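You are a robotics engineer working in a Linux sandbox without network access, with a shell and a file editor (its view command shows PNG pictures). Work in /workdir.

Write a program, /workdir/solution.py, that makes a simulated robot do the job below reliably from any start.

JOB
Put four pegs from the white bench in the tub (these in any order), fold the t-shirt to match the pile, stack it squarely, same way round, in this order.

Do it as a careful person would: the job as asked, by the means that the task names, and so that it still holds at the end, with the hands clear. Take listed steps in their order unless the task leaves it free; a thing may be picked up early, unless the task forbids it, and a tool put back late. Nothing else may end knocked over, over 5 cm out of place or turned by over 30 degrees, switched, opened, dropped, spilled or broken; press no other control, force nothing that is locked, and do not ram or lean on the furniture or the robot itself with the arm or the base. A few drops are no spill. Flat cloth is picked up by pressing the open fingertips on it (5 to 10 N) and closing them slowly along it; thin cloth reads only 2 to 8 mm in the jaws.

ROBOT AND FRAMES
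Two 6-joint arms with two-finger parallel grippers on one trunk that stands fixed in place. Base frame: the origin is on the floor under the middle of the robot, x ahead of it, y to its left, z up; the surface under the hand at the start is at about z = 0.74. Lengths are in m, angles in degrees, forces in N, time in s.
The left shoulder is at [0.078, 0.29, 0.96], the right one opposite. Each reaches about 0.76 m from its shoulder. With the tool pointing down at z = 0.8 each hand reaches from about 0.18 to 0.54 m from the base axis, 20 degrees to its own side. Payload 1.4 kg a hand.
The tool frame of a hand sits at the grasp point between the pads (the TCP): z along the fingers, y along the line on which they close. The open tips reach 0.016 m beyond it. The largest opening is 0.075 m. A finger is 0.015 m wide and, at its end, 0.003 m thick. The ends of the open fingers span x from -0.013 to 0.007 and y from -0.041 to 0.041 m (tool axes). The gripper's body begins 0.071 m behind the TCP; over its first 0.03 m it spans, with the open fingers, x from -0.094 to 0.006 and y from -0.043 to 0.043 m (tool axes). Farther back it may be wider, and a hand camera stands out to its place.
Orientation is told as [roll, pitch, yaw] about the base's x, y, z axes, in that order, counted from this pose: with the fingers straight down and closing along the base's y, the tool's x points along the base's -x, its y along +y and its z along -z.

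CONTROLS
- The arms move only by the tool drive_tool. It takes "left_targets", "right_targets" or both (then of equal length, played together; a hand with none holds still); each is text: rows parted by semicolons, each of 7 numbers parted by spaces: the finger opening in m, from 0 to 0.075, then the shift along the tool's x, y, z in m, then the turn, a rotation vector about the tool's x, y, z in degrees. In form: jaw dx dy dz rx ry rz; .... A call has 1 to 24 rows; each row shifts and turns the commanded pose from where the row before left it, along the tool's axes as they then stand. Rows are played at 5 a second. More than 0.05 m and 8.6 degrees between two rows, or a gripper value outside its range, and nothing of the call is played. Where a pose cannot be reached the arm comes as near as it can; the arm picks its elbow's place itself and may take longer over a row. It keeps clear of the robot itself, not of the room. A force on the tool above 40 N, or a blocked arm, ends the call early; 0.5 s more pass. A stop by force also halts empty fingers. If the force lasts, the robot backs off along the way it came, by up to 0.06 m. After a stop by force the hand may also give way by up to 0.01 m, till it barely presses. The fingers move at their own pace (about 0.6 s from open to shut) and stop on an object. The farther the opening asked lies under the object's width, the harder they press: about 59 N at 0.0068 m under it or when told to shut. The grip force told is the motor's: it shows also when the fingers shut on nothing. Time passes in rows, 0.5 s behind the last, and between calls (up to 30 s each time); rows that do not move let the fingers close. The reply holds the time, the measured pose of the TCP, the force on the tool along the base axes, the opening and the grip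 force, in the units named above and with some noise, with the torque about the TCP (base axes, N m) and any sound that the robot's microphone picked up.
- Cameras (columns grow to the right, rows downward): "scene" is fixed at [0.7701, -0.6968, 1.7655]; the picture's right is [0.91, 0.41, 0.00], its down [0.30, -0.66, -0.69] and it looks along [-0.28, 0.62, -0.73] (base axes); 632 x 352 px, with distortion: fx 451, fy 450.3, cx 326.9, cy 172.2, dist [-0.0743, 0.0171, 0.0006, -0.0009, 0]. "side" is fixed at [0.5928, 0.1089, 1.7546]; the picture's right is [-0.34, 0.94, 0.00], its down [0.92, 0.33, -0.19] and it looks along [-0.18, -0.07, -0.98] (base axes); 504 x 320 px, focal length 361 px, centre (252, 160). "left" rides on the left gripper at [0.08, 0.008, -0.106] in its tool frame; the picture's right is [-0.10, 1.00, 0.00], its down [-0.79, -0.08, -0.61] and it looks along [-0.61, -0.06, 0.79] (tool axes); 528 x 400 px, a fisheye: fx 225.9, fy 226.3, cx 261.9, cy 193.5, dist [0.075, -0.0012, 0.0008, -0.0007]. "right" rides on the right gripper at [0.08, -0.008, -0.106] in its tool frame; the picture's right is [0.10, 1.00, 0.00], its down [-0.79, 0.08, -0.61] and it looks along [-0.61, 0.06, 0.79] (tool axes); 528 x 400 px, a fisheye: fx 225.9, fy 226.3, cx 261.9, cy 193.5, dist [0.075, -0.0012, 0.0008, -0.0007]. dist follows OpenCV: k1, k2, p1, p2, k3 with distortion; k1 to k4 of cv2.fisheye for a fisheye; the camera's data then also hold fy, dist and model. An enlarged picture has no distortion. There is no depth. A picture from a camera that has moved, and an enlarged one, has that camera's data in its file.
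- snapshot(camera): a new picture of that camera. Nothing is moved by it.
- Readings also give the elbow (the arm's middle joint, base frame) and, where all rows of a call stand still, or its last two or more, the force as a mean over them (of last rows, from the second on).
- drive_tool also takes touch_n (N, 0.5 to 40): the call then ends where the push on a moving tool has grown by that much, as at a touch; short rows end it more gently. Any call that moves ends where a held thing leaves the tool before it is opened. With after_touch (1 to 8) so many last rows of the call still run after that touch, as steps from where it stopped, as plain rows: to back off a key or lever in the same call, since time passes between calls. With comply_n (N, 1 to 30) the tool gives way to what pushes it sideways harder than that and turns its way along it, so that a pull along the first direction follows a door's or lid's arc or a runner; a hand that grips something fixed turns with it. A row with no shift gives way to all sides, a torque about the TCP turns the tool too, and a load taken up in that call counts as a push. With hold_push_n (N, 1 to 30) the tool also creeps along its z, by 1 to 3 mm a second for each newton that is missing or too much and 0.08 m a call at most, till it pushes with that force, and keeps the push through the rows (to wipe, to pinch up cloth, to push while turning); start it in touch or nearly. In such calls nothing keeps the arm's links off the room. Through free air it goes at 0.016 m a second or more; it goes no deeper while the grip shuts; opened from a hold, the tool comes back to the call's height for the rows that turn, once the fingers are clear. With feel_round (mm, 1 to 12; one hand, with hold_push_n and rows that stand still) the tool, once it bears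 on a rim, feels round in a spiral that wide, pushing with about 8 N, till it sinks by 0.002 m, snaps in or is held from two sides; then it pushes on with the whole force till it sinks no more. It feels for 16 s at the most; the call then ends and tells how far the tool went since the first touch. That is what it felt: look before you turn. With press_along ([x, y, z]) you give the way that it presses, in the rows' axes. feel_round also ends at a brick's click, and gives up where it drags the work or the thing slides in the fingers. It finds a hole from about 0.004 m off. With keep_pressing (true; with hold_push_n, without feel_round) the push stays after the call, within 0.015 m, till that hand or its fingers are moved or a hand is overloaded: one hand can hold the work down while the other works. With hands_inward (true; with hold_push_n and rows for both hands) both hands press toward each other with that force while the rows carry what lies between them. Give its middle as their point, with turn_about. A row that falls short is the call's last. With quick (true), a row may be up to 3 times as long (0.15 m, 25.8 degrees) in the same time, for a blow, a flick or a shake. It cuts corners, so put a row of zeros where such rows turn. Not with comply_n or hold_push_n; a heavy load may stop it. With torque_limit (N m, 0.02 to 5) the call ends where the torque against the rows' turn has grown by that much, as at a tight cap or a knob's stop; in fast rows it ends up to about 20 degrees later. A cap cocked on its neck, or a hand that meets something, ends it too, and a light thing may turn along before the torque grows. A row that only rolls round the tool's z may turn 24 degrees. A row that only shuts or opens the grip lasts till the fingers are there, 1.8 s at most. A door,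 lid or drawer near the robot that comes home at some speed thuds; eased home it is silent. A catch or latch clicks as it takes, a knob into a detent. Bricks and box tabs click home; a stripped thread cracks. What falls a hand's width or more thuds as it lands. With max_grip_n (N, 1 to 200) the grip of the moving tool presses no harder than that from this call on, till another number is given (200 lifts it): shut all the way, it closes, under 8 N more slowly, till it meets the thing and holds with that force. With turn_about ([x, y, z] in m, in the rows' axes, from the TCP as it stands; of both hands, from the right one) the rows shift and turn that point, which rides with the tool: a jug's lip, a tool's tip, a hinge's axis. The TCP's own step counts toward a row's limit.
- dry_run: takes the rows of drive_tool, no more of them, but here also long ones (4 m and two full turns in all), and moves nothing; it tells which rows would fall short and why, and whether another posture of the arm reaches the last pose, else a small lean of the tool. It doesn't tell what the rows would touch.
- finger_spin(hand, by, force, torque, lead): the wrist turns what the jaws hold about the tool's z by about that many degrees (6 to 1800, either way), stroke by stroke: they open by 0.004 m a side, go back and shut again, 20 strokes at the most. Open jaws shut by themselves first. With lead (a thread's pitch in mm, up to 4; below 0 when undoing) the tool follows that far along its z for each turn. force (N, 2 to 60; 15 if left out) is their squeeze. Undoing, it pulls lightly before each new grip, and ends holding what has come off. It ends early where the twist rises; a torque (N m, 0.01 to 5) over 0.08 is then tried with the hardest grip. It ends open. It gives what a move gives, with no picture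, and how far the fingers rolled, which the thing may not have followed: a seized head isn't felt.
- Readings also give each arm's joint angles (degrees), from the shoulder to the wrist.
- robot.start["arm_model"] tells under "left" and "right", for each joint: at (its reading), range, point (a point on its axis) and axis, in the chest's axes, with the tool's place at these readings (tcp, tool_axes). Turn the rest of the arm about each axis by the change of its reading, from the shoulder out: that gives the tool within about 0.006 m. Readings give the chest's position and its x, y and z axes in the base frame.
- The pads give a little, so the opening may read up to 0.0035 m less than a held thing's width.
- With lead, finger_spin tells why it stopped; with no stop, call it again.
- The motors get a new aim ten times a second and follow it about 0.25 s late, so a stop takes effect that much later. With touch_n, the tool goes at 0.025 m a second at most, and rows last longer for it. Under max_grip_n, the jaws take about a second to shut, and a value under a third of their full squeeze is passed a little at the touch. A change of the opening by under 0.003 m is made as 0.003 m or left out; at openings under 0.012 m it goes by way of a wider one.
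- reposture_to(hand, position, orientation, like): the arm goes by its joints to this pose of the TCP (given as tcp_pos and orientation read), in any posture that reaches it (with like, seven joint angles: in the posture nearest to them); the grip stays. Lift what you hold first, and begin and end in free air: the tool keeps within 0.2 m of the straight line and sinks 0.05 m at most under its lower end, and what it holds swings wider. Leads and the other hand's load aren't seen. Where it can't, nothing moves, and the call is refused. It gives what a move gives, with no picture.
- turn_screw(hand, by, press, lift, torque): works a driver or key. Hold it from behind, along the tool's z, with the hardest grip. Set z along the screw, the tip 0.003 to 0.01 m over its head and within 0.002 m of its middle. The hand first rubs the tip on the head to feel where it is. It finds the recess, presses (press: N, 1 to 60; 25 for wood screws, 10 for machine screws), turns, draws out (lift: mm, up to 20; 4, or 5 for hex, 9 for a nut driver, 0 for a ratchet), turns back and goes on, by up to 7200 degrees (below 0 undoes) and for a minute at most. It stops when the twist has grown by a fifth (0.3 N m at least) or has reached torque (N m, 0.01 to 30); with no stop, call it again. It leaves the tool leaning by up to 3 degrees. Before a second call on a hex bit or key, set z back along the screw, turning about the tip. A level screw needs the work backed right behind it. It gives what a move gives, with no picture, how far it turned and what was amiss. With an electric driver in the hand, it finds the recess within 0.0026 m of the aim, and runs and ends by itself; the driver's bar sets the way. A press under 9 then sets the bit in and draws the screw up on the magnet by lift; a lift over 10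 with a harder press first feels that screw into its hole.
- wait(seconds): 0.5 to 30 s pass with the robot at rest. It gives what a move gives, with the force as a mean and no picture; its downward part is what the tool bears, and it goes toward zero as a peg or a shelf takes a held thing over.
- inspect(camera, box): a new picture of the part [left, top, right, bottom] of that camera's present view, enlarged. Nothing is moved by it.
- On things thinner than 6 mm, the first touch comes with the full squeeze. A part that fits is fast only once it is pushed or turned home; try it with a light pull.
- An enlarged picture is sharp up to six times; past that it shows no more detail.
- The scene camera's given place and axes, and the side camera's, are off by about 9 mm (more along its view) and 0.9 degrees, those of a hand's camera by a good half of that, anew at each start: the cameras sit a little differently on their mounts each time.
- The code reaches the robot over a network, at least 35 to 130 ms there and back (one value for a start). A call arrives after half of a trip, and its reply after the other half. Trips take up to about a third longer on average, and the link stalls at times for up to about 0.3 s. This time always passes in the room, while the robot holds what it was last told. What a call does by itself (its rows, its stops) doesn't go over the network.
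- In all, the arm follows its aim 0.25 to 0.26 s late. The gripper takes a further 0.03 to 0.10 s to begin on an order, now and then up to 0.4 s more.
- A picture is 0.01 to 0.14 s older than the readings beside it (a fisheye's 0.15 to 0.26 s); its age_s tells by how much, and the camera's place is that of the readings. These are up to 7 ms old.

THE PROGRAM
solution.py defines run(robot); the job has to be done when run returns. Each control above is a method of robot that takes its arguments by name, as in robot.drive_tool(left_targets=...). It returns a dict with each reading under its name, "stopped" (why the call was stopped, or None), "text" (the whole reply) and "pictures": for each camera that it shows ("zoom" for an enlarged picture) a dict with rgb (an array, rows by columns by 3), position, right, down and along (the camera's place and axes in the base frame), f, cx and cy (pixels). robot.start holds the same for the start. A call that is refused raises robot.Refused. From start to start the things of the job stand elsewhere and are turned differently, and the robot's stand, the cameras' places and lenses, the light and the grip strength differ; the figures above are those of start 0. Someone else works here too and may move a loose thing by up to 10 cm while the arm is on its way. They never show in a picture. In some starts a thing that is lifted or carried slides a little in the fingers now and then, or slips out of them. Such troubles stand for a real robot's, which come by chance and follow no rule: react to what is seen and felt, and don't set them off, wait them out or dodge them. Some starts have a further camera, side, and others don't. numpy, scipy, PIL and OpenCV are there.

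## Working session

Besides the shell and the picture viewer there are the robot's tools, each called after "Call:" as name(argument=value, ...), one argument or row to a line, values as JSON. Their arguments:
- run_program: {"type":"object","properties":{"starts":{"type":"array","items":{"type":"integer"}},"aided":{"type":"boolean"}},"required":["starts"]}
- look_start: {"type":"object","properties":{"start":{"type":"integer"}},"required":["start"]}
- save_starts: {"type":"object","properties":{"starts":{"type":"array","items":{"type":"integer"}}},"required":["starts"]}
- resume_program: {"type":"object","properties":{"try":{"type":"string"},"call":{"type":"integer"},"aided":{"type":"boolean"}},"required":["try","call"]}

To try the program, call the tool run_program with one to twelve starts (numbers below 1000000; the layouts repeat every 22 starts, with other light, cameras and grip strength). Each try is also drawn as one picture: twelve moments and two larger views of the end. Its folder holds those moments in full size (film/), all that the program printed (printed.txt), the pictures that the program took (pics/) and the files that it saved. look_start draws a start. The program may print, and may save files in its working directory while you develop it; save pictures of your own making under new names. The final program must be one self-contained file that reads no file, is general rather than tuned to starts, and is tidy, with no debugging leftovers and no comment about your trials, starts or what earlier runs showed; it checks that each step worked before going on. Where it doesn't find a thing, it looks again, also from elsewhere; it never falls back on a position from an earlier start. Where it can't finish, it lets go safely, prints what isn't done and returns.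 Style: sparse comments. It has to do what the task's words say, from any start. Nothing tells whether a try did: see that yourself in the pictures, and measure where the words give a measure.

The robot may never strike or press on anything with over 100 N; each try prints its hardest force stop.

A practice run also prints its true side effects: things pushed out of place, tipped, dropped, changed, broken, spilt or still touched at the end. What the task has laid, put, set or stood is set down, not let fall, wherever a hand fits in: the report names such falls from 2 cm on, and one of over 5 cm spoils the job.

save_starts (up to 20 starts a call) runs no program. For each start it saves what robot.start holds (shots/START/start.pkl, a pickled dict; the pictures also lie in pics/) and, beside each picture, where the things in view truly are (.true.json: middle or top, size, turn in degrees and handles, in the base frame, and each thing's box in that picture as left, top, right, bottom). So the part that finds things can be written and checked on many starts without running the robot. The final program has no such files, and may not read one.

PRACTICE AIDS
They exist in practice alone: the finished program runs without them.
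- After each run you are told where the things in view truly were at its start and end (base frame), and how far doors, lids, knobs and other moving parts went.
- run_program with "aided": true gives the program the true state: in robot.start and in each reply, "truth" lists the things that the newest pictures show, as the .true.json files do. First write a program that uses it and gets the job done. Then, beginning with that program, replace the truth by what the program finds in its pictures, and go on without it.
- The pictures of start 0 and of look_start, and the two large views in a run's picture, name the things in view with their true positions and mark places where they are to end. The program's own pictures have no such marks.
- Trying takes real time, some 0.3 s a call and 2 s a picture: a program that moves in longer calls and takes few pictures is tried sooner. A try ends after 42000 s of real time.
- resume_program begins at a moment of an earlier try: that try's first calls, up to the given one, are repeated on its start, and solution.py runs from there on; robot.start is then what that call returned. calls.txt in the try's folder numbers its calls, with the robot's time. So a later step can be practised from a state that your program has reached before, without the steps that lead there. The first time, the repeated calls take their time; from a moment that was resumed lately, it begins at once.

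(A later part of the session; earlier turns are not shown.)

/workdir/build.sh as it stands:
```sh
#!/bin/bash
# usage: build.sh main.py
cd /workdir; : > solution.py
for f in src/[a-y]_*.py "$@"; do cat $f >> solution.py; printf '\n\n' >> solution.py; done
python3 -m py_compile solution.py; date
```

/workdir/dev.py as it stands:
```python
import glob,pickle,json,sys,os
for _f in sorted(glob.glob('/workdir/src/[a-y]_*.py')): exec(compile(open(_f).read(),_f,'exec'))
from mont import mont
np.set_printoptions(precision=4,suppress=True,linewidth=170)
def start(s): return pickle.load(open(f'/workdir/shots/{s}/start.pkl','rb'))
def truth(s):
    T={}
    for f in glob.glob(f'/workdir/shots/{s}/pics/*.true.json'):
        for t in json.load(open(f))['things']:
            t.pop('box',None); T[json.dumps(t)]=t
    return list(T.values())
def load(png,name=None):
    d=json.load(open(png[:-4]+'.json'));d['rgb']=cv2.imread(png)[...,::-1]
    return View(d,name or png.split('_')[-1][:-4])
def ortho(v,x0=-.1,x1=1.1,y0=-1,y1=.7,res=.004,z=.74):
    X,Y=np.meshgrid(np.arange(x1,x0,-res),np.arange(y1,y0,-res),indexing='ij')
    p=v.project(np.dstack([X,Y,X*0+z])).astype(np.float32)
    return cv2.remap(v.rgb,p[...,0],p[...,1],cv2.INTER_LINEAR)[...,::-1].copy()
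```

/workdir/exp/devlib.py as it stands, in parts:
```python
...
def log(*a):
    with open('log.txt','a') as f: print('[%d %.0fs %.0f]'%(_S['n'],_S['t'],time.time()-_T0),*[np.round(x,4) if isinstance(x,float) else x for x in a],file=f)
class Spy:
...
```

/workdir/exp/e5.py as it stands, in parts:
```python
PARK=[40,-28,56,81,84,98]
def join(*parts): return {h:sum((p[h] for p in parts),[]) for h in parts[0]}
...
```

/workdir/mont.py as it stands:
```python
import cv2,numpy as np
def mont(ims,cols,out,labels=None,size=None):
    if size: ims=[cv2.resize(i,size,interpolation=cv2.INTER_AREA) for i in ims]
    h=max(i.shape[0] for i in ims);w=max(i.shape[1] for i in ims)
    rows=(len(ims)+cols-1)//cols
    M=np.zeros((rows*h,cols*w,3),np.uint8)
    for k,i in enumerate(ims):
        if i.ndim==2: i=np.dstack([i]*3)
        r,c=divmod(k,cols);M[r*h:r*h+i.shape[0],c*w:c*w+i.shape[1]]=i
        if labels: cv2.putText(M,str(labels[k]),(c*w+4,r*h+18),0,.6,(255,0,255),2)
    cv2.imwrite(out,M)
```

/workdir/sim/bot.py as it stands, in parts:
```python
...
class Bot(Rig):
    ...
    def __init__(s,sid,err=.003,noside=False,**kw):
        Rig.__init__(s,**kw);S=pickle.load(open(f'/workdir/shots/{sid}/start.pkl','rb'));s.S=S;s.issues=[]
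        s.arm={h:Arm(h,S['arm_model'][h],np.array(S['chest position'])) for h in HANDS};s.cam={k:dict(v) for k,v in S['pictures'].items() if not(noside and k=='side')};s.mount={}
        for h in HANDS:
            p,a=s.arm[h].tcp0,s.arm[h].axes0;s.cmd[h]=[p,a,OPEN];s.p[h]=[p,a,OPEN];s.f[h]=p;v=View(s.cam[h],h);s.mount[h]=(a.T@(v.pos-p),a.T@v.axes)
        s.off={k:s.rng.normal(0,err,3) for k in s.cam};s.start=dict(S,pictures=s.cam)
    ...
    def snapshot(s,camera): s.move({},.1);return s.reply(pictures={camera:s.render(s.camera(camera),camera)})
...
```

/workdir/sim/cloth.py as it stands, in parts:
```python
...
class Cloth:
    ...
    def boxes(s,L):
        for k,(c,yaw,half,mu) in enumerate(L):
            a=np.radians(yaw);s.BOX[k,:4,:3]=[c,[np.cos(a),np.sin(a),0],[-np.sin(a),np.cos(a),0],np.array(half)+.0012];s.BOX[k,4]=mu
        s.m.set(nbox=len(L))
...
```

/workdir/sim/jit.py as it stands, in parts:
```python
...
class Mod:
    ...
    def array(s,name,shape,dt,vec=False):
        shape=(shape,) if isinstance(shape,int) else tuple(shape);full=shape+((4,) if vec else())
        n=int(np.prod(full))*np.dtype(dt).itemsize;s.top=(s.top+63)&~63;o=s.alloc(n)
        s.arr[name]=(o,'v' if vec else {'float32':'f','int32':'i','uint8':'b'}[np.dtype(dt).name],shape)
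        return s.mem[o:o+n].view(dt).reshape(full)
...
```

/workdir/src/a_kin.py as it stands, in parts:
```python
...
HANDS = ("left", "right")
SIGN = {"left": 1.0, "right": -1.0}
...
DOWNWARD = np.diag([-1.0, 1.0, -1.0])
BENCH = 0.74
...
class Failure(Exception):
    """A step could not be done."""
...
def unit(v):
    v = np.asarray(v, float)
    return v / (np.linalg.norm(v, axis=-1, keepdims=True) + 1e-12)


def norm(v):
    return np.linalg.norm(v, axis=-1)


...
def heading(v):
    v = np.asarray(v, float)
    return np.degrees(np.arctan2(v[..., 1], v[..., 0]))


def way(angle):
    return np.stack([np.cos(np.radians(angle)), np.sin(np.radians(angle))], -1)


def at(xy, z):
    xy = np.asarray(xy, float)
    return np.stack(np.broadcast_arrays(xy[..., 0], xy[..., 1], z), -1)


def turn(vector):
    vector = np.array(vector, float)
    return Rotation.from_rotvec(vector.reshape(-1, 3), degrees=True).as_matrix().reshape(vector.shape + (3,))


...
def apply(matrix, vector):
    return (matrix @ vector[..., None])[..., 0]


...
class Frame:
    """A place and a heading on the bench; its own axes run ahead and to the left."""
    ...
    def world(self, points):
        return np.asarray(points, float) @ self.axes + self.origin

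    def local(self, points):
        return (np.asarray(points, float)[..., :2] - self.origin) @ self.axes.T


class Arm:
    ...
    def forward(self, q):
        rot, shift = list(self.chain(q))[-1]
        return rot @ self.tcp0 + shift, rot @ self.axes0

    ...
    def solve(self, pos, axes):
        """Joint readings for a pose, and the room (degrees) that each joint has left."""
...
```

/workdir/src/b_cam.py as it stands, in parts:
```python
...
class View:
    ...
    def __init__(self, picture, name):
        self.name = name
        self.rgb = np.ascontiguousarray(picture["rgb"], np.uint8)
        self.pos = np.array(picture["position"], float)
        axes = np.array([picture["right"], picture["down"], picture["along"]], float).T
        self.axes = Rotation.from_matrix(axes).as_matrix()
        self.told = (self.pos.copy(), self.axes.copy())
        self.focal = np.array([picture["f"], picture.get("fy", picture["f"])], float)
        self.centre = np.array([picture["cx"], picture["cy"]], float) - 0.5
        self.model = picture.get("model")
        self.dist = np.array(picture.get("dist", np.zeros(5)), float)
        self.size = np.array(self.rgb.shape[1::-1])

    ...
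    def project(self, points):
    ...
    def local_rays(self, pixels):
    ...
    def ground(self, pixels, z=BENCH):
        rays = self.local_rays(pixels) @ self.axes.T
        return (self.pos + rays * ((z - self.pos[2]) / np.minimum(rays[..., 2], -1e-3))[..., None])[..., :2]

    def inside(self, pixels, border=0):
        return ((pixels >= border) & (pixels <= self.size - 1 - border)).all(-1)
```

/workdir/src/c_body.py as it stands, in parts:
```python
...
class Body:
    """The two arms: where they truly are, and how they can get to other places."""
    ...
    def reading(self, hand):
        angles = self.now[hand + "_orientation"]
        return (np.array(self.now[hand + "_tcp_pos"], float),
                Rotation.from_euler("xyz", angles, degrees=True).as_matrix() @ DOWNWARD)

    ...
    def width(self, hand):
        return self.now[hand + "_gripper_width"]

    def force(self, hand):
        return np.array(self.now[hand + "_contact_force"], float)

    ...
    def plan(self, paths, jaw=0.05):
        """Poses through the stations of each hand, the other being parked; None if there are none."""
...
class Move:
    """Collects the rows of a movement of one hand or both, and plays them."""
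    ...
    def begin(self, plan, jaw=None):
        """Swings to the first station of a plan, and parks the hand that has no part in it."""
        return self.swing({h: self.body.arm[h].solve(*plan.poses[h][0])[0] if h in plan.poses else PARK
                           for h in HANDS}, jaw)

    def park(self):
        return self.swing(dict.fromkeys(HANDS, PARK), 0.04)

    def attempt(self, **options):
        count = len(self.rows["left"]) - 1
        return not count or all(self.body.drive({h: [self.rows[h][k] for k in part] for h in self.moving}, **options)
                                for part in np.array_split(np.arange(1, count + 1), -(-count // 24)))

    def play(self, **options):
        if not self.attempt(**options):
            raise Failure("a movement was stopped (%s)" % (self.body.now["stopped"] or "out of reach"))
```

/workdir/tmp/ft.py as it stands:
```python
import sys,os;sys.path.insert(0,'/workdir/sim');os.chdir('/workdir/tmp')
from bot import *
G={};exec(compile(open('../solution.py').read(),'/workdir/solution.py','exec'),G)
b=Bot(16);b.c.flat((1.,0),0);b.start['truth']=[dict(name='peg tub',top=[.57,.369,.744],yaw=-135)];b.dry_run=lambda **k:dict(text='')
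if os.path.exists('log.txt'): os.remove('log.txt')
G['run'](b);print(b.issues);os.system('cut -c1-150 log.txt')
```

```bash
cd /workdir && cat > src/d_see.py <<'E'
# ---------------------------------------------------------------- seeing

COLOURS = {
    "cloth": lambda r, g, b: (g > 1.3 * r + 0.015) & (b > 1.2 * r) & (g > 0.78 * b),
    "red": lambda r, g, b: (r > 1.55 * g + 0.03) & (r > 1.5 * b) & (g - b < 0.33 * (r - g)),
    "yellow": lambda r, g, b: (b < 0.6 * g - 0.03) & (g > 0.62 * r) & (r > 0.95 * g),
    "floor": lambda r, g, b: (r > 1.2 * g + 0.01) & (g > 1.12 * b),
    "white": lambda r, g, b: (g > 0.4) & (r < 1.2 * g) & (g < 1.15 * r) & (g < 1.3 * b) & (b < 1.2 * g),
}
MARK_HEIGHT = {"peg": BENCH + 0.008, "tub": BENCH + 0.028, "print": BENCH + 0.04}

Mark = namedtuple("Mark", "kind frame ray")
Outline = namedtuple("Outline", "points normals")
Match = namedtuple("Match", "score frame found")


class Grid:
    """A metric raster over a part of the bench."""

    def __init__(self, low, high, step):
        self.low, self.step = np.array(low, float), step
        self.xy = np.dstack(np.meshgrid(*(np.arange(a, b, step) for a, b in zip(low, high)), indexing="ij"))

    def sample(self, image, points):
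        cells = np.moveaxis((np.asarray(points) - self.low) / self.step, -1, 0)
        return ndimage.map_coordinates(image.astype(np.float32), cells.reshape(2, -1), order=1).reshape(cells.shape[1:])

    def within(self, frame, half):
        return (abs(frame.local(self.xy)) < half).all(-1)

    def blobs(self, mask, least):
        """The connected parts of a mask that have at least this area, the largest first."""
        _, labels, stats, _ = cv2.connectedComponentsWithStats(mask.astype(np.uint8))
        areas = stats[:, cv2.CC_STAT_AREA] * self.step ** 2
        return [labels == k for k in np.argsort(-areas) if k and areas[k] >= least]

    def outline(self, mask):
        rings = cv2.findContours(mask.astype(np.uint8), cv2.RETR_EXTERNAL, cv2.CHAIN_APPROX_NONE)[0]
        ring = self.low + max(rings, key=len)[:, 0, ::-1] * self.step
        points, normals = outline_of(ndimage.gaussian_filter1d(ring, 1, axis=0, mode="wrap"))
        return Outline(points + normals * self.step / 2, normals)


def morph(mask, operation, cells):
    disc = cv2.getStructuringElement(cv2.MORPH_ELLIPSE, (2 * cells + 1,) * 2)
    return cv2.morphologyEx(mask.astype(np.uint8), operation, disc) > 0


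def filled(mask):
    rings = cv2.findContours(mask.astype(np.uint8), cv2.RETR_EXTERNAL, cv2.CHAIN_APPROX_SIMPLE)[0]
    return cv2.drawContours(np.zeros(mask.shape, np.uint8), rings, -1, 1, -1) > 0


def box_of(points):
    """The least rectangle round the points: a frame along its length, and its size."""
    centre, size, angle = cv2.minAreaRect(np.float32(points))
    return Frame(centre, angle + 90 * (size[0] < size[1])), np.sort(size)[::-1]


def corners_of(half):
    return np.array([[1, 1], [-1, 1], [-1, -1], [1, -1]]) * half


def outline_of(polygon):
    """Points a centimetre apart along a closed line, anticlockwise, with outward normals."""
    ring = np.vstack([polygon, polygon[:1]])
    if cv2.contourArea(np.float32(ring), True) < 0:
        ring = ring[::-1]
    along = np.r_[0, np.cumsum(norm(np.diff(ring, axis=0)))]
    marks = np.linspace(0, along[-1], max(int(along[-1] / 0.01), 4), endpoint=False)
    points = np.c_[np.interp(marks, along, ring[:, 0]), np.interp(marks, along, ring[:, 1])]
    return Outline(points, way(heading(np.roll(points, -1, 0) - np.roll(points, 1, 0)) - 90))


def settle(outline, shape, frame):
    """Slides a shape onto those stretches of an outline that nearly agree with it."""
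    tree = cKDTree(np.c_[shape.points, 0.02 * shape.normals])
    for reach in (0.03, 0.022, 0.016, 0.014, 0.014):
        points = frame.local(outline.points)
        gap, near = tree.query(np.c_[points, 0.02 * outline.normals @ frame.axes.T])
        normals, weight = shape.normals[near], np.maximum(1 - (gap / reach) ** 2, 0)
        slope = np.c_[normals, points[:, 0] * normals[:, 1] - points[:, 1] * normals[:, 0]] * weight[:, None]
        miss = ((points - shape.points[near]) * normals).sum(1)
        step = np.linalg.solve(slope.T @ slope + np.diag([0.3, 0.3, 0.01]), slope.T @ (miss * weight))
        frame = Frame(frame.world(step[:2]), frame.yaw + np.degrees(step[2]))
    ring = np.float32(shape.points)
    beyond = sum(cv2.pointPolygonTest(ring, point, True) < -0.018 for point in points.tolist())
    seen = cKDTree(np.c_[points, 0.02 * outline.normals @ frame.axes.T]).query(tree.data)[0] < 0.017
    return Match(0.01 * (np.maximum(1 - (gap / 0.02) ** 2, 0).sum() - 0.5 * beyond), frame, seen)


def matches(outline, shape, count=8):
    """The best ways to lay a shape on an outline, by letting edges of like direction vote."""
    centre, middle = outline.points.mean(0), shape.points.mean(0)
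    turns = np.round((heading(outline.normals)[:, None] - heading(shape.normals)) / 4).astype(int)
    turns = (turns[..., None] + np.arange(-2, 3)) % 90
    turned = np.array([Frame((0, 0), 4 * k).world(shape.points - middle) for k in range(90)])
    cells = (outline.points - centre)[:, None, None] - turned[turns, np.arange(len(shape.points))[:, None]]
    cells = np.round(cells / 0.01).astype(int) + 32
    keep = ((cells >= 0) & (cells < 64)).all(-1)
    votes = np.bincount((turns * 4096 + cells[..., 0] * 64 + cells[..., 1])[keep], minlength=90 * 4096)
    votes = cv2.blur(votes.reshape(-1, 64).astype(np.float32), (3, 3)).reshape(90, 64, 64)
    found = []
    for _ in range(count):
        k, i, j = np.unravel_index(votes.argmax(), votes.shape)
        votes[np.arange(k - 3, k + 4) % 90, max(i - 5, 0):i + 6, max(j - 5, 0):j + 6] = 0
        guess = Frame(centre + 0.01 * np.array([i - 32, j - 32]), 4 * k)
        found.append(settle(outline, shape, Frame(guess.world(-middle), guess.yaw)))
    return sorted(found, key=lambda match: -match.score)


class Sight(View):
    """A picture together with the arms' posture, sorted into colours."""

    def __init__(self, picture, name, body):
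        super().__init__(picture, name)
        self.joints, self.jaws = {h: body.joints(h) for h in HANDS}, {h: body.width(h) for h in HANDS}
        pos, axes = body.reading(name) if name in HANDS else (np.zeros(3), np.eye(3))
        self.mount = axes.T @ (self.pos - pos), axes.T @ self.axes
        self.seat = name, name in HANDS and abs(self.joints[name] - PARK).max() < 4
        self.masks = {}
        patch = self.project(at(Grid((0.3, -0.65), (0.8, 0.4), 0.02).xy, BENCH))
        patch = self.rgb[tuple(patch[self.inside(patch)].astype(int).T[::-1])]
        patch = patch if len(patch) > 20 else self.rgb[::8, ::8].reshape(-1, 3)
        white = np.median(patch[patch.min(1) >= np.percentile(patch.min(1), 80)], 0)
        self.colour = np.moveaxis(self.rgb / np.float32(np.maximum(white, 1)), -1, 0)
        self.masks["clear"] = self.unhidden(body)

    def unhidden(self, body):
        """Where neither an arm nor the trunk is in the way."""
        clear = np.ones(self.rgb.shape[:2], np.float32)
        ring = way(np.arange(0, 360, 30))
        frame, half, _, top = body.room.boxes["trunk"]
        edge = outline_of(frame.world(corners_of(half))).points
        shapes = [np.vstack([at(edge, top + 0.01), at(edge, top - 0.06)])]
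        for hand in HANDS:
            balls = body.arm[hand].balls(self.joints[hand], self.jaws[hand])
            if hand == self.name:
                pos, axes = body.reading(hand)
                side = np.array([[0.008, 0.022], [0.045, -0.05], [0.03, -0.12]]) + [self.jaws[hand] / 2, 0]
                edge = outline_of(np.vstack([side, side[::-1] * [-1, 1]])).points
                shapes.append(pos + 0.006 * axes[:, 0] + edge @ axes[:, 1:].T)
                balls = balls[:9]
            for ball in balls:
                ray = unit(ball[:3] - self.pos)
                across = unit(np.cross(ray, [0.6, 0.8, 0.01]))
                shapes.append(ball[:3] + (ball[3] + 0.015) * ring @ [across, np.cross(ray, across)])
        for pixels in map(self.project, shapes):
            pixels = pixels[pixels[:, 0] > -9e3]
            if len(pixels) > 2:
                cv2.fillConvexPoly(clear, cv2.convexHull(np.int32(pixels)), 0)
        return clear

    def mask(self, colour):
        if colour not in self.masks:
            if colour == "garment":
                mask = filled(morph(self.mask("cloth"), cv2.MORPH_CLOSE, 1))
            else:
                mask = COLOURS[colour](*self.colour)
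            self.masks[colour] = mask.astype(np.float32)
        return self.masks[colour]

    def map(self, colours, grid, z):
        """These masks as they fall on the grid at height z."""
        pixels = self.project(at(grid.xy, z)).astype(np.float32)
        return [cv2.remap(self.mask(colour), pixels, None, cv2.INTER_LINEAR) for colour in colours]

    def marks(self):
        """The pegs, the tub and the yellow of a shirt's print, where they are wholly in view."""
        found = []
        for kind, colour in (("peg", "red"), ("tub", "yellow"), ("print", "yellow")):
            mask = morph(self.mask(colour), cv2.MORPH_CLOSE, 2).astype(np.uint8)
            for ring in cv2.findContours(mask, cv2.RETR_EXTERNAL, cv2.CHAIN_APPROX_NONE)[0]:
                ring = ring[:, 0]
                if len(ring) < 14 or not self.inside(ring, 2).all() or not self.mask("clear")[tuple(ring.T[::-1])].all():
                    continue
                hull = self.ground(cv2.convexHull(ring)[:, 0], MARK_HEIGHT[kind])
                box, (length, width) = box_of(hull)
                fits = {"peg": 0.062 < length < 0.115 and 0.007 < width < 0.048,
                        "tub": 0.11 < length < 0.22 and 0.085 < width < 0.19,
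                        "print": 0.12 < length < 0.21 and 0.025 < width < 0.07}[kind]
                if fits and 0.1 < box.origin[0] < 0.9 and abs(box.origin[1]) < 0.8 \
                        and self.local_rays(ring)[:, 2].min() > 0.52:
                    mass = cv2.moments(np.float32(hull * 1000))
                    centre = np.array([mass["m10"], mass["m01"]]) / mass["m00"] / 1000
                    yaw = heading([mass["mu20"] - mass["mu02"], 2 * mass["mu11"]]) / 2
                    found.append(Mark(kind, Frame(centre, yaw), unit(at(centre, MARK_HEIGHT[kind]) - self.pos) @ self.axes))
        return found


def footprint(sights, colour, grid, heights, unseen=0.0):
    """How surely each cell has the colour at all these heights; steep views count the most."""
    total, weights = unseen * 1e-6, 1e-6
    for sight in sights:
        shown, clear = np.min([sight.map((colour, "clear"), grid, z) for z in heights], 0)
        slant = ((grid.xy - sight.pos[:2]) ** 2).sum(-1) / (sight.pos[2] - BENCH) ** 2
        weight = (clear > 0.99) / (0.15 + slant)
        total, weights = total + shown * weight, weights + weight
    return total / weights


class Eyes:
    """Takes pictures, and works out from shared marks where the cameras and the hands truly are."""

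    def __init__(self, body):
        self.body = body
        self.cameras = [name for name in ("side", "scene") + HANDS if name in body.now["pictures"]]
        self.errors = {}
        self.kept = []

    def camera_pose(self, name, joints, mount, error):
        pos, axes = self.body.arm[name].forward(joints) if name in HANDS else (np.zeros(3), np.eye(3))
        return pos + axes @ (mount[0] + error[3:]), axes @ mount[1] @ turn(error[:3])

    def correct(self, sight):
        error = self.errors.get(sight.seat, np.zeros(6))
        sight.pos, sight.axes = self.camera_pose(sight.name, sight.joints.get(sight.name), sight.mount, error)
        return sight

    def look(self, name):
        return self.correct(Sight(self.body.robot.snapshot(camera=name)["pictures"][name], name, self.body))

    def overview(self):
        return [self.look(name) for name in self.cameras]

    def pair_marks(self, sights, reach):
        """Tells which marks in these pictures are the same thing."""
        things, sightings = [], []
        for sight in sights:
            marks = sight.marks()
            shifts = [xy - m.frame.origin for m in marks for kind, xy in things if kind == m.kind]
            shifts = np.array([shift for shift in shifts if norm(shift) < reach] or [np.zeros(2)])
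            agreement = np.maximum(0.035 - norm(shifts[:, None] - shifts), 0).sum(1)
            shift = shifts[np.argmax(agreement - 0.1 * norm(shifts))]
            for mark in marks:
                gaps = [norm(xy - mark.frame.origin - shift) + (kind != mark.kind) for kind, xy in things]
                number = int(np.argmin(gaps + [0.045]))
                if number == len(things):
                    things.append((mark.kind, mark.frame.origin + shift))
                sightings.append((sight, number, mark.ray))
        return things, sightings

    def calibrate(self, sights):
        """Fits the joints' offsets, the cameras' seats and the marks' places to all sightings at once."""
        for reach in (0.1, 0.02):
            things, sightings = self.pair_marks(sights, reach)
            if len(sightings) < len(things) + 6:
                raise Failure("too few things are in view to calibrate on")
            groups = {}
            for sight, number, ray in sightings:
                groups.setdefault(sight.seat, []).append((sight, sight.joints.get(sight.name, 0), number, ray))
            groups = {seat: [np.array(column) for column in zip(*rows)] for seat, rows in groups.items()}
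            places = np.array([at(xy, MARK_HEIGHT[kind]) for kind, xy in things])
            spread = np.concatenate([[1.0, 1.4, 1.6, 2.1, 1.4, 2.1] * 2]
                                    + [np.repeat([0.4, 0.003] if name in HANDS else [0.55, 0.007], 3) for name, _ in groups]
                                    + [[0.05, 0.05, 0.001 if kind == "peg" else 0.004] for kind, _ in things])

            def misfit(x):
                bias, errors, shifts = np.split(x * spread, [12, 12 + 6 * len(groups)])
                self.errors = dict(zip(groups, errors.reshape(-1, 6)))
                for hand, offsets in zip(HANDS, bias.reshape(2, 6)):
                    self.body.arm[hand].bias = offsets
                parts = [x]
                for seat, (seen_in, joints, numbers, rays) in groups.items():
                    pos, axes = self.camera_pose(seat[0], joints, seen_in[0].mount, self.errors[seat])
                    lines = (places + shifts.reshape(-1, 3))[numbers] - pos
                    blur = np.array([0.001 if things[k][0] == "peg" else 0.003 for k in numbers])
                    miss = (unit(lines) - apply(axes, rays)) / np.hypot(0.002, blur / norm(lines))[:, None]
                    parts.append((miss / (1 + (miss ** 2).sum(1, keepdims=True) / 9) ** 0.35).ravel())
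                return np.concatenate(parts)

            misfit(optimize.least_squares(misfit, np.zeros(len(spread)), max_nfev=60).x)
            for sight in sights:
                self.correct(sight)
E
python3 - <<'E'
s=open('/workdir/src/b_cam.py').read()
s=s.replace("        self.told = (self.pos.copy(), self.axes.copy())\n","")
open('/workdir/src/b_cam.py','w').write(s)
E
cat > exp/e6.py <<'E'
TOUR=[((.45,.10,1.0),0),((.40,-.08,.97),-65),((.36,.12,.96),65),((.58,.12,.95),-20),((.42,.36,1.0),0),((.5,-.05,.95),-40)]
def run(robot):
    robot=Spy(robot); b=Body(robot); e=Eyes(b); rec=[]
    def pic(c):
        p=robot.snapshot(camera=c)['pictures'][c]; rec.append((c,{k:v for k,v in b.now.items() if k not in('pictures','truth')},p))
    Move(b).park().play()
    for c in e.cameras: pic(c)
    log('park err',[(b.joints(h)-PARK).round(1) for h in HANDS])
    for h in HANDS:
        for (x,y,z),yaw in TOUR:
            if h=='right' and y>.3: y=.52
            p=b.plan({h:[Station((x,y*SIGN[h],z),yaw*SIGN[h],(.05,.02,.02))]})
            if p is None: log('none',h,x,y); continue
            Move(b).begin(p).attempt(); log(h,(b.order[h][0]-b.reading(h)[0]),b.force(h)); pic(h)
    Move(b).park().play()
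    for c in HANDS: pic(c)
    pickle.dump(({k:v for k,v in robot.start.items() if k!='pictures'},rec),open('rec.pkl','wb'))
    h='left';pos,ax=b.order[h];t=b.now['time_s']
    b.now=robot.reposture_to(hand=h,position=pos.tolist(),orientation=Rotation.from_matrix(ax@DOWNWARD).as_euler('xyz',degrees=True).tolist());log('repost',b.now['time_s']-t,b.joints(h)-PARK)
E
./build.sh exp/devlib.py exp/e6.py; sed -i "s/b.dry_run=.*/b.reposture_to=lambda **k:b.reply()/" tmp/ft.py; python3 tmp/ft.py
```

```text
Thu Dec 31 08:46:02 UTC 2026
[1 2s 1]   > 
[5 2s 1] park err [array([ 0.4, -0.1,  0.2, -0.1,  0.4,  0.1]), array([-0.1,  0.1, -0. ,  0. , -0.1, -0. ])]
[6 4s 1]   > 
[6 4s 1] left [ 0. -0.  0.] [ 0.185 -1.8    0.568]
[8 6s 1]   > 
[8 6s 1] left [-0. -0.  0.] [ 0.577  0.873 -1.006]
[10 8s 1]   > 
[10 8s 1] left [ 0. -0.  0.] [ 0.309 -0.771 -0.856]
[12 10s 1]   > 
[12 10s 1] left [ 0. -0.  0.] [-0.757  0.343 -0.624]
[14 11s 1]   > 
[14 11s 1] left [ 0. -0.  0.] [-0.904 -1.903  0.324]
[16 13s 1]   > 
[16 13s 1] left [-0. -0.  0.] [-0.063 -0.32   0.739]
[18 15s 1]   > 
[18 15s 1] right [-0.  0.  0.] [-1.684 -1.123 -0.459]
[20 17s 1]   > 
[20 17s 1] right [-0.  0.  0.] [-2.383  0.767 -1.825]
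[22 19s 2]   > 
[22 19s 2] right [-0.  0.  0.] [-0.787  0.306  0.376]
[24 21s 2]   > 
[24 21s 2] right [-0.  0.  0.] [-0.04  -0.138 -0.096]
[26 23s 2]   > 
[26 23s 2] right [-0.  0. -0.] [-0.445  1.126  0.627]
[28 25s 2]   > 
[28 25s 2] right [-0.  0.  0.] [-0.059 -0.36   0.594]
[30 27s 2]   > 
[33 28s 2]   > 
[33 28s 2] repost 0.2 [ 0.435 -0.099  0.142 -0.08   0.47   0.146]
[]
```

```bash
cd /workdir && tail -5 solution.py | cut -c1-120 && ls runs | tail -3
```

```text
    pickle.dump(({k:v for k,v in robot.start.items() if k!='pictures'},rec),open('rec.pkl','wb'))
    h='left';pos,ax=b.order[h];t=b.now['time_s']
    b.now=robot.reposture_to(hand=h,position=pos.tolist(),orientation=Rotation.from_matrix(ax@DOWNWARD).as_euler('xyz',d


010_start14
010_start16
010_start17
```

Call:
run_program(
  starts=[0,1,4,5,7,9,11,13,15,18,20,21],
)

```text
start 0: the program ran to its end; ended at 30 s after 33 calls; force stops 0; side effects: none; picture: runs/011_start0/film.png
truly, at the start (base frame, m): peg middle [0.587, 0.206, 0.748], turned 98.0 degrees; peg tub top [0.368, 0.313, 0.744], turned 165.0 degrees; peg middle [0.347, -0.192, 0.748], turned -151.0 degrees; peg middle [0.732, 0.043, 0.748], turned -71.0 degrees; peg middle [0.485, 0.067, 0.748], turned -86.0 degrees; teal t-shirt middle [0.564, -0.202, 0.77], its own corners (two of the hem, then the upper outer ends) [[0.483, -0.195, 0.742], [0.557, -0.232, 0.745], [0.566, -0.288, 0.741], [0.494, -0.123, 0.741]], the middle of its top edge [0.665, -0.209, 0.749], 18% lying open; tub middle [0.368, 0.313, 0.765], turned 165.0 degrees
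truly, at the end (base frame, m): peg middle [0.587, 0.206, 0.748], turned 98.0 degrees; peg tub top [0.368, 0.313, 0.744], turned 165.0 degrees; peg middle [0.347, -0.192, 0.748], turned -151.0 degrees; peg middle [0.732, 0.043, 0.748], turned -71.0 degrees; peg middle [0.485, 0.067, 0.748], turned -86.0 degrees; teal t-shirt middle [0.564, -0.202, 0.77], its own corners (two of the hem, then the upper outer ends) [[0.483, -0.195, 0.742], [0.557, -0.232, 0.745], [0.566, -0.288, 0.741], [0.494, -0.123, 0.741]], the middle of its top edge [0.665, -0.209, 0.749], 18% lying open

start 1: the program ran to its end; ended at 30 s after 33 calls; force stops 0; side effects: none; picture: runs/011_start1/film.png
truly, at the start (base frame, m): peg middle [0.453, 0.213, 0.748], turned 50.0 degrees; peg tub top [0.562, 0.062, 0.744], turned -46.0 degrees; peg middle [0.69, 0.344, 0.748], turned 27.0 degrees; peg middle [0.286, 0.458, 0.748], turned 148.0 degrees; peg middle [0.531, 0.364, 0.748], turned 136.0 degrees; teal t-shirt middle [0.4, -0.083, 0.77], its own corners (two of the hem, then the upper outer ends) [[0.319, -0.086, 0.742], [0.397, -0.114, 0.745], [0.413, -0.169, 0.741], [0.321, -0.014, 0.741]], the middle of its top edge [0.502, -0.078, 0.749], 18% lying open; tub middle [0.562, 0.062, 0.765], turned -46.0 degrees
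truly, at the end (base frame, m): peg middle [0.453, 0.213, 0.748], turned 50.0 degrees; peg tub top [0.562, 0.062, 0.744], turned -46.0 degrees; peg middle [0.69, 0.344, 0.748], turned 27.0 degrees; peg middle [0.286, 0.458, 0.748], turned 148.0 degrees; peg middle [0.531, 0.364, 0.748], turned 136.0 degrees; teal t-shirt middle [0.4, -0.083, 0.77], its own corners (two of the hem, then the upper outer ends) [[0.319, -0.086, 0.742], [0.397, -0.114, 0.745], [0.413, -0.169, 0.741], [0.321, -0.014, 0.741]], the middle of its top edge [0.502, -0.078, 0.749], 18% lying open

start 4: the program ran to its end; ended at 28 s after 33 calls; force stops 0; side effects: none; picture: runs/011_start4/film.png
truly, at the start (base frame, m): peg middle [0.682, -0.046, 0.748], turned -120.0 degrees; peg tub top [0.334, 0.187, 0.744], turned -70.0 degrees; peg middle [0.67, 0.292, 0.748], turned -97.0 degrees; peg middle [0.503, 0.284, 0.748], turned 172.0 degrees; peg middle [0.327, 0.325, 0.748], turned 85.0 degrees; teal t-shirt middle [0.495, -0.218, 0.77], its own corners (two of the hem, then the upper outer ends) [[0.416, -0.205, 0.742], [0.487, -0.248, 0.745], [0.491, -0.304, 0.741], [0.432, -0.134, 0.741]], the middle of its top edge [0.596, -0.234, 0.749], 18% lying open; tub middle [0.334, 0.187, 0.765], turned -70.0 degrees
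truly, at the end (base frame, m): peg middle [0.682, -0.046, 0.748], turned -120.0 degrees; peg tub top [0.334, 0.187, 0.744], turned -70.0 degrees; peg middle [0.67, 0.292, 0.748], turned -97.0 degrees; peg middle [0.503, 0.284, 0.748], turned 172.0 degrees; peg middle [0.327, 0.325, 0.748], turned 85.0 degrees; teal t-shirt middle [0.495, -0.218, 0.77], its own corners (two of the hem, then the upper outer ends) [[0.416, -0.205, 0.742], [0.487, -0.248, 0.745], [0.491, -0.304, 0.741], [0.432, -0.134, 0.741]], the middle of its top edge [0.596, -0.234, 0.749], 18% lying open

start 5: the program ran to its end; ended at 27 s after 33 calls; force stops 0; side effects: none; picture: runs/011_start5/film.png
truly, at the start (base frame, m): peg middle [0.22, 0.295, 0.748], turned 170.0 degrees; peg tub top [0.354, 0.179, 0.744], turned 111.0 degrees; peg middle [0.492, 0.023, 0.748], turned 175.0 degrees; peg middle [0.627, 0.074, 0.748], turned -61.0 degrees; peg middle [0.709, -0.144, 0.748], turned -122.0 degrees; teal t-shirt middle [0.353, -0.231, 0.77], its own corners (two of the hem, then the upper outer ends) [[0.272, -0.234, 0.742], [0.35, -0.262, 0.745], [0.365, -0.317, 0.741], [0.274, -0.162, 0.741]], the middle of its top edge [0.454, -0.227, 0.749], 17% lying open; tub middle [0.354, 0.179, 0.765], turned 111.0 degrees
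truly, at the end (base frame, m): peg middle [0.22, 0.295, 0.748], turned 170.0 degrees; peg tub top [0.354, 0.179, 0.744], turned 111.0 degrees; peg middle [0.492, 0.023, 0.748], turned 175.0 degrees; peg middle [0.627, 0.074, 0.748], turned -61.0 degrees; peg middle [0.709, -0.144, 0.748], turned -122.0 degrees; teal t-shirt middle [0.353, -0.231, 0.77], its own corners (two of the hem, then the upper outer ends) [[0.272, -0.234, 0.742], [0.35, -0.262, 0.745], [0.365, -0.317, 0.741], [0.274, -0.162, 0.741]], the middle of its top edge [0.454, -0.227, 0.749], 17% lying open

start 7: the program ran to its end; ended at 28 s after 33 calls; force stops 0; side effects: none; picture: runs/011_start7/film.png
truly, at the start (base frame, m): peg middle [0.218, 0.11, 0.748], turned -68.0 degrees; peg tub top [0.673, 0.189, 0.744], turned -60.0 degrees; peg middle [0.217, -0.155, 0.748], turned 90.0 degrees; peg middle [0.301, 0.161, 0.748], turned 115.0 degrees; peg middle [0.296, -0.003, 0.748], turned -146.0 degrees; teal t-shirt middle [0.432, -0.172, 0.77], its own corners (two of the hem, then the upper outer ends) [[0.353, -0.185, 0.742], [0.433, -0.203, 0.745], [0.456, -0.255, 0.741], [0.345, -0.113, 0.741]], the middle of its top edge [0.532, -0.154, 0.749], 18% lying open; tub middle [0.673, 0.189, 0.765], turned -60.0 degrees
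truly, at the end (base frame, m): peg middle [0.218, 0.11, 0.748], turned -68.0 degrees; peg tub top [0.673, 0.189, 0.744], turned -60.0 degrees; peg middle [0.217, -0.155, 0.748], turned 90.0 degrees; peg middle [0.301, 0.161, 0.748], turned 115.0 degrees; peg middle [0.296, -0.003, 0.748], turned -146.0 degrees; teal t-shirt middle [0.432, -0.172, 0.77], its own corners (two of the hem, then the upper outer ends) [[0.353, -0.185, 0.742], [0.433, -0.203, 0.745], [0.456, -0.255, 0.741], [0.345, -0.113, 0.741]], the middle of its top edge [0.532, -0.154, 0.749], 18% lying open

start 9: the program ran to its end; ended at 29 s after 33 calls; force stops 0; side effects: none; picture: runs/011_start9/film.png
truly, at the start (base frame, m): peg middle [0.319, 0.027, 0.748], turned -26.0 degrees; peg tub top [0.686, -0.059, 0.744], turned -85.0 degrees; peg middle [0.398, 0.214, 0.748], turned -154.0 degrees; peg middle [0.445, 0.13, 0.748], turned -151.0 degrees; peg middle [0.576, 0.186, 0.748], turned -78.0 degrees; teal t-shirt middle [0.46, -0.12, 0.77], its own corners (two of the hem, then the upper outer ends) [[0.383, -0.142, 0.742], [0.465, -0.15, 0.745], [0.493, -0.2, 0.741], [0.367, -0.071, 0.741]], the middle of its top edge [0.558, -0.091, 0.749], 17% lying open; tub middle [0.686, -0.059, 0.765], turned -85.0 degrees
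truly, at the end (base frame, m): peg middle [0.319, 0.027, 0.748], turned -26.0 degrees; peg tub top [0.686, -0.059, 0.744], turned -85.0 degrees; peg middle [0.398, 0.214, 0.748], turned -154.0 degrees; peg middle [0.445, 0.13, 0.748], turned -151.0 degrees; peg middle [0.576, 0.186, 0.748], turned -78.0 degrees; teal t-shirt middle [0.46, -0.12, 0.77], its own corners (two of the hem, then the upper outer ends) [[0.383, -0.142, 0.742], [0.465, -0.15, 0.745], [0.493, -0.2, 0.741], [0.367, -0.071, 0.741]], the middle of its top edge [0.558, -0.091, 0.749], 17% lying open

start 11: the program ran to its end; ended at 29 s after 33 calls; force stops 0; side effects: none; picture: runs/011_start11/film.png
truly, at the start (base frame, m): peg middle [0.244, 0.296, 0.748], turned 150.0 degrees; peg tub top [0.685, 0.222, 0.744], turned 113.0 degrees; peg middle [0.375, 0.005, 0.748], turned 139.0 degrees; peg middle [0.563, 0.009, 0.748], turned 5.0 degrees; peg middle [0.373, 0.093, 0.748], turned -137.0 degrees; teal t-shirt middle [0.349, -0.216, 0.77], its own corners (two of the hem, then the upper outer ends) [[0.269, -0.226, 0.742], [0.349, -0.247, 0.745], [0.37, -0.3, 0.741], [0.264, -0.154, 0.741]], the middle of its top edge [0.45, -0.202, 0.749], 18% lying open
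truly, at the end (base frame, m): peg middle [0.244, 0.296, 0.748], turned 150.0 degrees; peg tub top [0.685, 0.222, 0.744], turned 113.0 degrees; peg middle [0.375, 0.005, 0.748], turned 139.0 degrees; peg middle [0.563, 0.009, 0.748], turned 5.0 degrees; peg middle [0.373, 0.093, 0.748], turned -137.0 degrees; teal t-shirt middle [0.349, -0.216, 0.77], its own corners (two of the hem, then the upper outer ends) [[0.269, -0.226, 0.742], [0.349, -0.247, 0.745], [0.37, -0.3, 0.741], [0.264, -0.154, 0.741]], the middle of its top edge [0.45, -0.202, 0.749], 18% lying open

start 13: the program ran to its end; ended at 29 s after 33 calls; force stops 0; side effects: none; picture: runs/011_start13/film.png
truly, at the start (base frame, m): peg middle [0.217, -0.088, 0.748], turned -52.0 degrees; peg tub top [0.477, 0.257, 0.744], turned 16.0 degrees; peg middle [0.431, 0.082, 0.748], turned -149.0 degrees; peg middle [0.177, 0.208, 0.748], turned 81.0 degrees; peg middle [0.694, 0.366, 0.748], turned 64.0 degrees; teal t-shirt middle [0.424, -0.174, 0.77], its own corners (two of the hem, then the upper outer ends) [[0.347, -0.154, 0.742], [0.413, -0.203, 0.745], [0.412, -0.26, 0.741], [0.369, -0.085, 0.741]], the middle of its top edge [0.523, -0.199, 0.749], 18% lying open; tub middle [0.477, 0.257, 0.765], turned 16.0 degrees
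truly, at the end (base frame, m): peg middle [0.217, -0.088, 0.748], turned -52.0 degrees; peg tub top [0.477, 0.257, 0.744], turned 16.0 degrees; peg middle [0.431, 0.082, 0.748], turned -149.0 degrees; peg middle [0.177, 0.208, 0.748], turned 81.0 degrees; peg middle [0.694, 0.366, 0.748], turned 64.0 degrees; teal t-shirt middle [0.424, -0.174, 0.77], its own corners (two of the hem, then the upper outer ends) [[0.347, -0.154, 0.742], [0.413, -0.203, 0.745], [0.412, -0.26, 0.741], [0.369, -0.085, 0.741]], the middle of its top edge [0.523, -0.199, 0.749], 18% lying open

start 15: the program ran to its end; ended at 29 s after 33 calls; force stops 0; side effects: none; picture: runs/011_start15/film.png
truly, at the start (base frame, m): peg middle [0.565, 0.294, 0.748], turned 170.0 degrees; peg tub top [0.761, 0.068, 0.744], turned -17.0 degrees; peg middle [0.361, 0.047, 0.748], turned 40.0 degrees; peg middle [0.551, 0.066, 0.748], turned 102.0 degrees; peg middle [0.455, 0.336, 0.748], turned 171.0 degrees; teal t-shirt middle [0.501, -0.102, 0.77], its own corners (two of the hem, then the upper outer ends) [[0.428, -0.136, 0.742], [0.511, -0.132, 0.745], [0.546, -0.176, 0.741], [0.402, -0.069, 0.741]], the middle of its top edge [0.593, -0.059, 0.749], 18% lying open
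truly, at the end (base frame, m): peg middle [0.565, 0.294, 0.748], turned 170.0 degrees; peg tub top [0.761, 0.068, 0.744], turned -17.0 degrees; peg middle [0.361, 0.047, 0.748], turned 40.0 degrees; peg middle [0.551, 0.066, 0.748], turned 102.0 degrees; peg middle [0.455, 0.336, 0.748], turned 171.0 degrees; teal t-shirt middle [0.501, -0.102, 0.77], its own corners (two of the hem, then the upper outer ends) [[0.428, -0.136, 0.742], [0.511, -0.132, 0.745], [0.546, -0.176, 0.741], [0.402, -0.069, 0.741]], the middle of its top edge [0.593, -0.059, 0.749], 18% lying open

start 18: the program ran to its end; ended at 28 s after 33 calls; force stops 0; side effects: none; picture: runs/011_start18/film.png
truly, at the start (base frame, m): peg middle [0.225, -0.057, 0.748], turned -178.0 degrees; peg tub top [0.689, 0.124, 0.744], turned 4.0 degrees; peg middle [0.766, 0.264, 0.748], turned 48.0 degrees; peg middle [0.361, -0.018, 0.748], turned -85.0 degrees; peg middle [0.226, 0.306, 0.748], turned 168.0 degrees; teal t-shirt middle [0.349, -0.214, 0.77], its own corners (two of the hem, then the upper outer ends) [[0.269, -0.225, 0.742], [0.349, -0.245, 0.745], [0.37, -0.298, 0.741], [0.264, -0.153, 0.741]], the middle of its top edge [0.45, -0.199, 0.749], 18% lying open; folded teal t-shirt middle [0.396, -0.473, 0.771], turned -74.0 degrees; folded teal t-shirt middle [0.398, -0.474, 0.75], turned -77.0 degrees; tub middle [0.689, 0.124, 0.765], turned 4.0 degrees
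truly, at the end (base frame, m): peg middle [0.225, -0.057, 0.748], turned -178.0 degrees; peg tub top [0.689, 0.124, 0.744], turned 4.0 degrees; peg middle [0.766, 0.264, 0.748], turned 48.0 degrees; peg middle [0.361, -0.018, 0.748], turned -85.0 degrees; peg middle [0.226, 0.306, 0.748], turned 168.0 degrees; teal t-shirt middle [0.349, -0.214, 0.77], its own corners (two of the hem, then the upper outer ends) [[0.269, -0.225, 0.742], [0.349, -0.245, 0.745], [0.37, -0.298, 0.741], [0.264, -0.153, 0.741]], the middle of its top edge [0.45, -0.199, 0.749], 18% lying open

start 20: the program ran to its end; ended at 27 s after 33 calls; force stops 0; side effects: none; picture: runs/011_start20/film.png
truly, at the start (base frame, m): peg middle [0.286, -0.035, 0.748], turned -14.0 degrees; peg tub top [0.733, 0.008, 0.744], turned -92.0 degrees; peg middle [0.536, 0.352, 0.748], turned 126.0 degrees; peg middle [0.661, 0.174, 0.748], turned -14.0 degrees; peg middle [0.337, 0.288, 0.748], turned -132.0 degrees; teal t-shirt middle [0.441, -0.168, 0.77], its own corners (two of the hem, then the upper outer ends) [[0.36, -0.163, 0.742], [0.435, -0.198, 0.745], [0.446, -0.254, 0.741], [0.369, -0.091, 0.741]], the middle of its top edge [0.542, -0.172, 0.749], 18% lying open
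truly, at the end (base frame, m): peg middle [0.286, -0.035, 0.748], turned -14.0 degrees; peg tub top [0.733, 0.008, 0.744], turned -92.0 degrees; peg middle [0.536, 0.352, 0.748], turned 126.0 degrees; peg middle [0.661, 0.174, 0.748], turned -14.0 degrees; peg middle [0.337, 0.288, 0.748], turned -132.0 degrees; teal t-shirt middle [0.441, -0.168, 0.77], its own corners (two of the hem, then the upper outer ends) [[0.36, -0.163, 0.742], [0.435, -0.198, 0.745], [0.446, -0.254, 0.741], [0.369, -0.091, 0.741]], the middle of its top edge [0.542, -0.172, 0.749], 18% lying open

start 21: the program ran to its end; ended at 28 s after 33 calls; force stops 0; side effects: none; picture: runs/011_start21/film.png
truly, at the start (base frame, m): peg middle [0.557, 0.308, 0.748], turned -175.0 degrees; peg tub top [0.771, 0.447, 0.744], turned -123.0 degrees; peg middle [0.256, 0.503, 0.748], turned 94.0 degrees; peg middle [0.478, 0.226, 0.748], turned 136.0 degrees; peg middle [0.456, 0.541, 0.748], turned 41.0 degrees; teal t-shirt middle [0.416, 0.088, 0.77], its own corners (two of the hem, then the upper outer ends) [[0.337, 0.097, 0.742], [0.409, 0.058, 0.745], [0.416, 0.001, 0.741], [0.35, 0.169, 0.741]], the middle of its top edge [0.518, 0.077, 0.749], 18% lying open
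truly, at the end (base frame, m): peg middle [0.557, 0.308, 0.748], turned -175.0 degrees; peg tub top [0.771, 0.447, 0.744], turned -123.0 degrees; peg middle [0.256, 0.503, 0.748], turned 94.0 degrees; peg middle [0.478, 0.226, 0.748], turned 136.0 degrees; peg middle [0.456, 0.541, 0.748], turned 41.0 degrees; teal t-shirt middle [0.416, 0.088, 0.77], its own corners (two of the hem, then the upper outer ends) [[0.337, 0.097, 0.742], [0.409, 0.058, 0.745], [0.416, 0.001, 0.741], [0.35, 0.169, 0.741]], the middle of its top edge [0.518, 0.077, 0.749], 18% lying open
```

```bash
cd /workdir; cut -c1-170 runs/011_start0/log.txt | head -20; cat > tmp/c1.py <<'E'
exec(open('/workdir/dev.py').read())
import time
def setup(s):
    st,rec=pickle.load(open(f'/workdir/runs/011_start{s}/rec.pkl','rb'))
    class R: start=dict(st,pictures={c:0 for c,_,_ in rec})
    b=Body(R);e=Eyes(b);S=[]
    for c,now,p in rec: b.now=now;S.append(Sight(p,c,b))
    return b,e,S
def job(a):
    s,use=a;b,e,S=setup(s);P=np.array([t['centre'][:2] for t in truth(s) if t['name']=='peg'])
    def errs():
        o=[]
        for v in S:
            d=[norm(P-m.frame.origin).min() for m in v.marks() if m.kind=='peg'];o.append('%d'%(1000*np.max(d)) if d else '-')
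        return ' '.join(o)
    a0=errs();t=time.time();e.calibrate([S[k] for k in use if k<len(S)]);t=time.time()-t
    for v in S: e.correct(v)
    return s,''.join(''.join(m.kind[1] for m in v.marks())+' ' for v in S),a0,errs(),t,b
if __name__=='__main__':
    from multiprocessing import Pool
    for s,k,a0,a1,t,b in map(job,[(s,range(16)) for s in(0,1,4,5,7,9,11,13,15,18,20,21)]): print(s,k,'\n  ',a0,'|',a1,'%.1fs'%t)
E
export OPENBLAS_NUM_THREADS=1; python3 tmp/c1.py
```

```text
[5 2s 21] park err [array([-1.1, -0.7,  1.3, -0.4, -0.3, -0.7]), array([-2.6,  0.2,  0.3, -0.5, -3.3, -1.1])]
[6 4s 29] left [-0.003  0.001 -0.002] [-4.5  1.5 -1.3]
[8 6s 40] left [-0.001  0.002 -0.003] [ 2.3 -3.   0.8]
[10 8s 52] left [-0.001 -0.     0.001] [-1.3  0.8 -0.1]
[12 10s 65] left [-0.     0.002 -0.   ] [-6.7  1.9 -2.7]
[14 12s 75] left [-0.003 -0.001  0.002] [ 3.7 -0.3  1.5]
[16 14s 85] left [ 0.001 -0.003  0.001] [-3.7  2.2 -1.8]
[18 16s 99] right [ 0.004 -0.005 -0.005] [-0.6 -0.2  0.7]
[20 18s 108] right [ 0.002 -0.004 -0.001] [3.2 2.3 0.5]
[22 21s 118] right [-0.001 -0.002  0.001] [-2.6 -0.5 -0.5]
[24 22s 129] right [ 0.005 -0.001 -0.005] [3.7 1.3 0.3]
[26 24s 139] right [-0.004  0.002  0.004] [-1.6  1.2 -0.8]
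[28 27s 149] right [ 0.003 -0.001 -0.001] [-5.2 -4.4 -2. ]
[33 30s 167] repost 1.2 [-0.278 -0.184  0.279 -0.042 -0.371 -0.241]
0 eeeeu eeeeu eeeeu eeeeu eee ee ee ee eee ee ee eee eee eee e eeu eeeeu eeeeu  
   9 15 91 59 57 68 49 66 29 67 23 59 55 29 86 40 94 78 | 12 7 11 13 14 11 12 16 21 13 10 10 11 14 12 13 21 18 1.3s
1 eeu eeeeu eu eeu eeeu  u e eeu  eeeu eeu  eeu  eeeu eu eu  
   4 14 31 64 22 - - 28 15 - 53 56 - 63 - 62 31 63 | 6 7 4 6 13 - - 7 8 - 8 7 - 9 - 12 4 8 0.8s
4 eeeeu eeeeu eeeu eeeeu ee e e ee ee e eee eeu e ee e eee eeeu eeeeu  
   11 13 20 57 11 20 8 17 10 14 36 19 26 38 30 29 20 58 | 13 13 18 16 16 12 12 10 16 12 25 14 12 10 15 14 22 17 0.8s
5 eeeeu eeeeu eeu eeeu ee e eee ee eeeu ee eee eeu eee ee ee e eeu eeu  
   8 10 36 62 25 35 17 57 40 51 61 28 35 20 41 19 35 62 | 12 11 12 10 10 10 13 7 11 7 35 11 12 7 9 6 13 14 1.1s
7 eeeu eeeeu ee eeu  e ee u    eeu e u u  ee eeu  
   5 4 25 46 - 14 13 - - - - 17 18 - - - 28 47 | 9 9 9 8 - 10 10 - - - - 9 9 - - - 5 9 0.5s
9 eeeu eeu eeeeu eeeeu ee u ee u eeeu u eee eee u eu u eeeu eeeeu eeeeu  
   21 29 63 30 23 - 19 - 36 - 12 7 - 10 - 7 56 30 | 10 11 12 11 6 - 11 - 10 - 10 10 - 14 - 11 29 5 0.7s
11 eeeeu eeeeu eee eeu e e eeee eu eee e eu eee e eu e e eee eeeu  
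   13 32 48 6 34 13 37 28 47 16 2 15 4 10 4 17 50 6 | 17 19 12 12 6 9 22 10 14 10 10 15 5 4 7 8 12 14 0.6s
13 eeeeu eeeeu eu eu eeu  ee  eu  eeu ee  e  u eu eu  
   16 20 5 10 22 - 11 - 20 - 32 9 - 28 - - 7 16 | 3 3 3 2 5 - 4 - 3 - 11 4 - 6 - - 10 16 0.6s
15 eeeu eeeeu eeeeu eeeeu ee  eeu u eeee u eee eeu  ee u eee eeeeu eeeu  
   17 5 58 103 37 - 24 - 30 - 108 55 - 82 - 91 59 71 | 6 7 7 6 19 - 8 - 10 - 7 6 - 9 - 6 11 35 0.9s
18 eeeeu eeeeu e eeeu e  eu eu   e eeu e u u  eu eeeu  
   24 10 54 84 89 - 27 29 - - 74 70 18 109 - - 60 82 | 12 12 7 10 63 - 10 4 - - 9 14 7 - - - 27 11 0.7s
20 eeeu eeeeu eeeeu eeeu e u eu e e u ee eeu u ee eu eeeu eeeu eeeu  
   5 9 20 42 8 - 11 15 7 - 52 46 - 78 45 70 26 47 | 11 11 16 13 13 - 11 9 13 - 15 13 - 16 18 10 24 28 0.6s
21 eeeeu eeeeu e eeeu eeu    eee  ee ee  e  eeee ee eeu  
   9 8 70 37 54 - - - 25 - 7 13 - 24 - 45 86 43 | 6 8 2 6 51 - - - 4 - 1 3 - 5 - 6 17 8 0.7s
```

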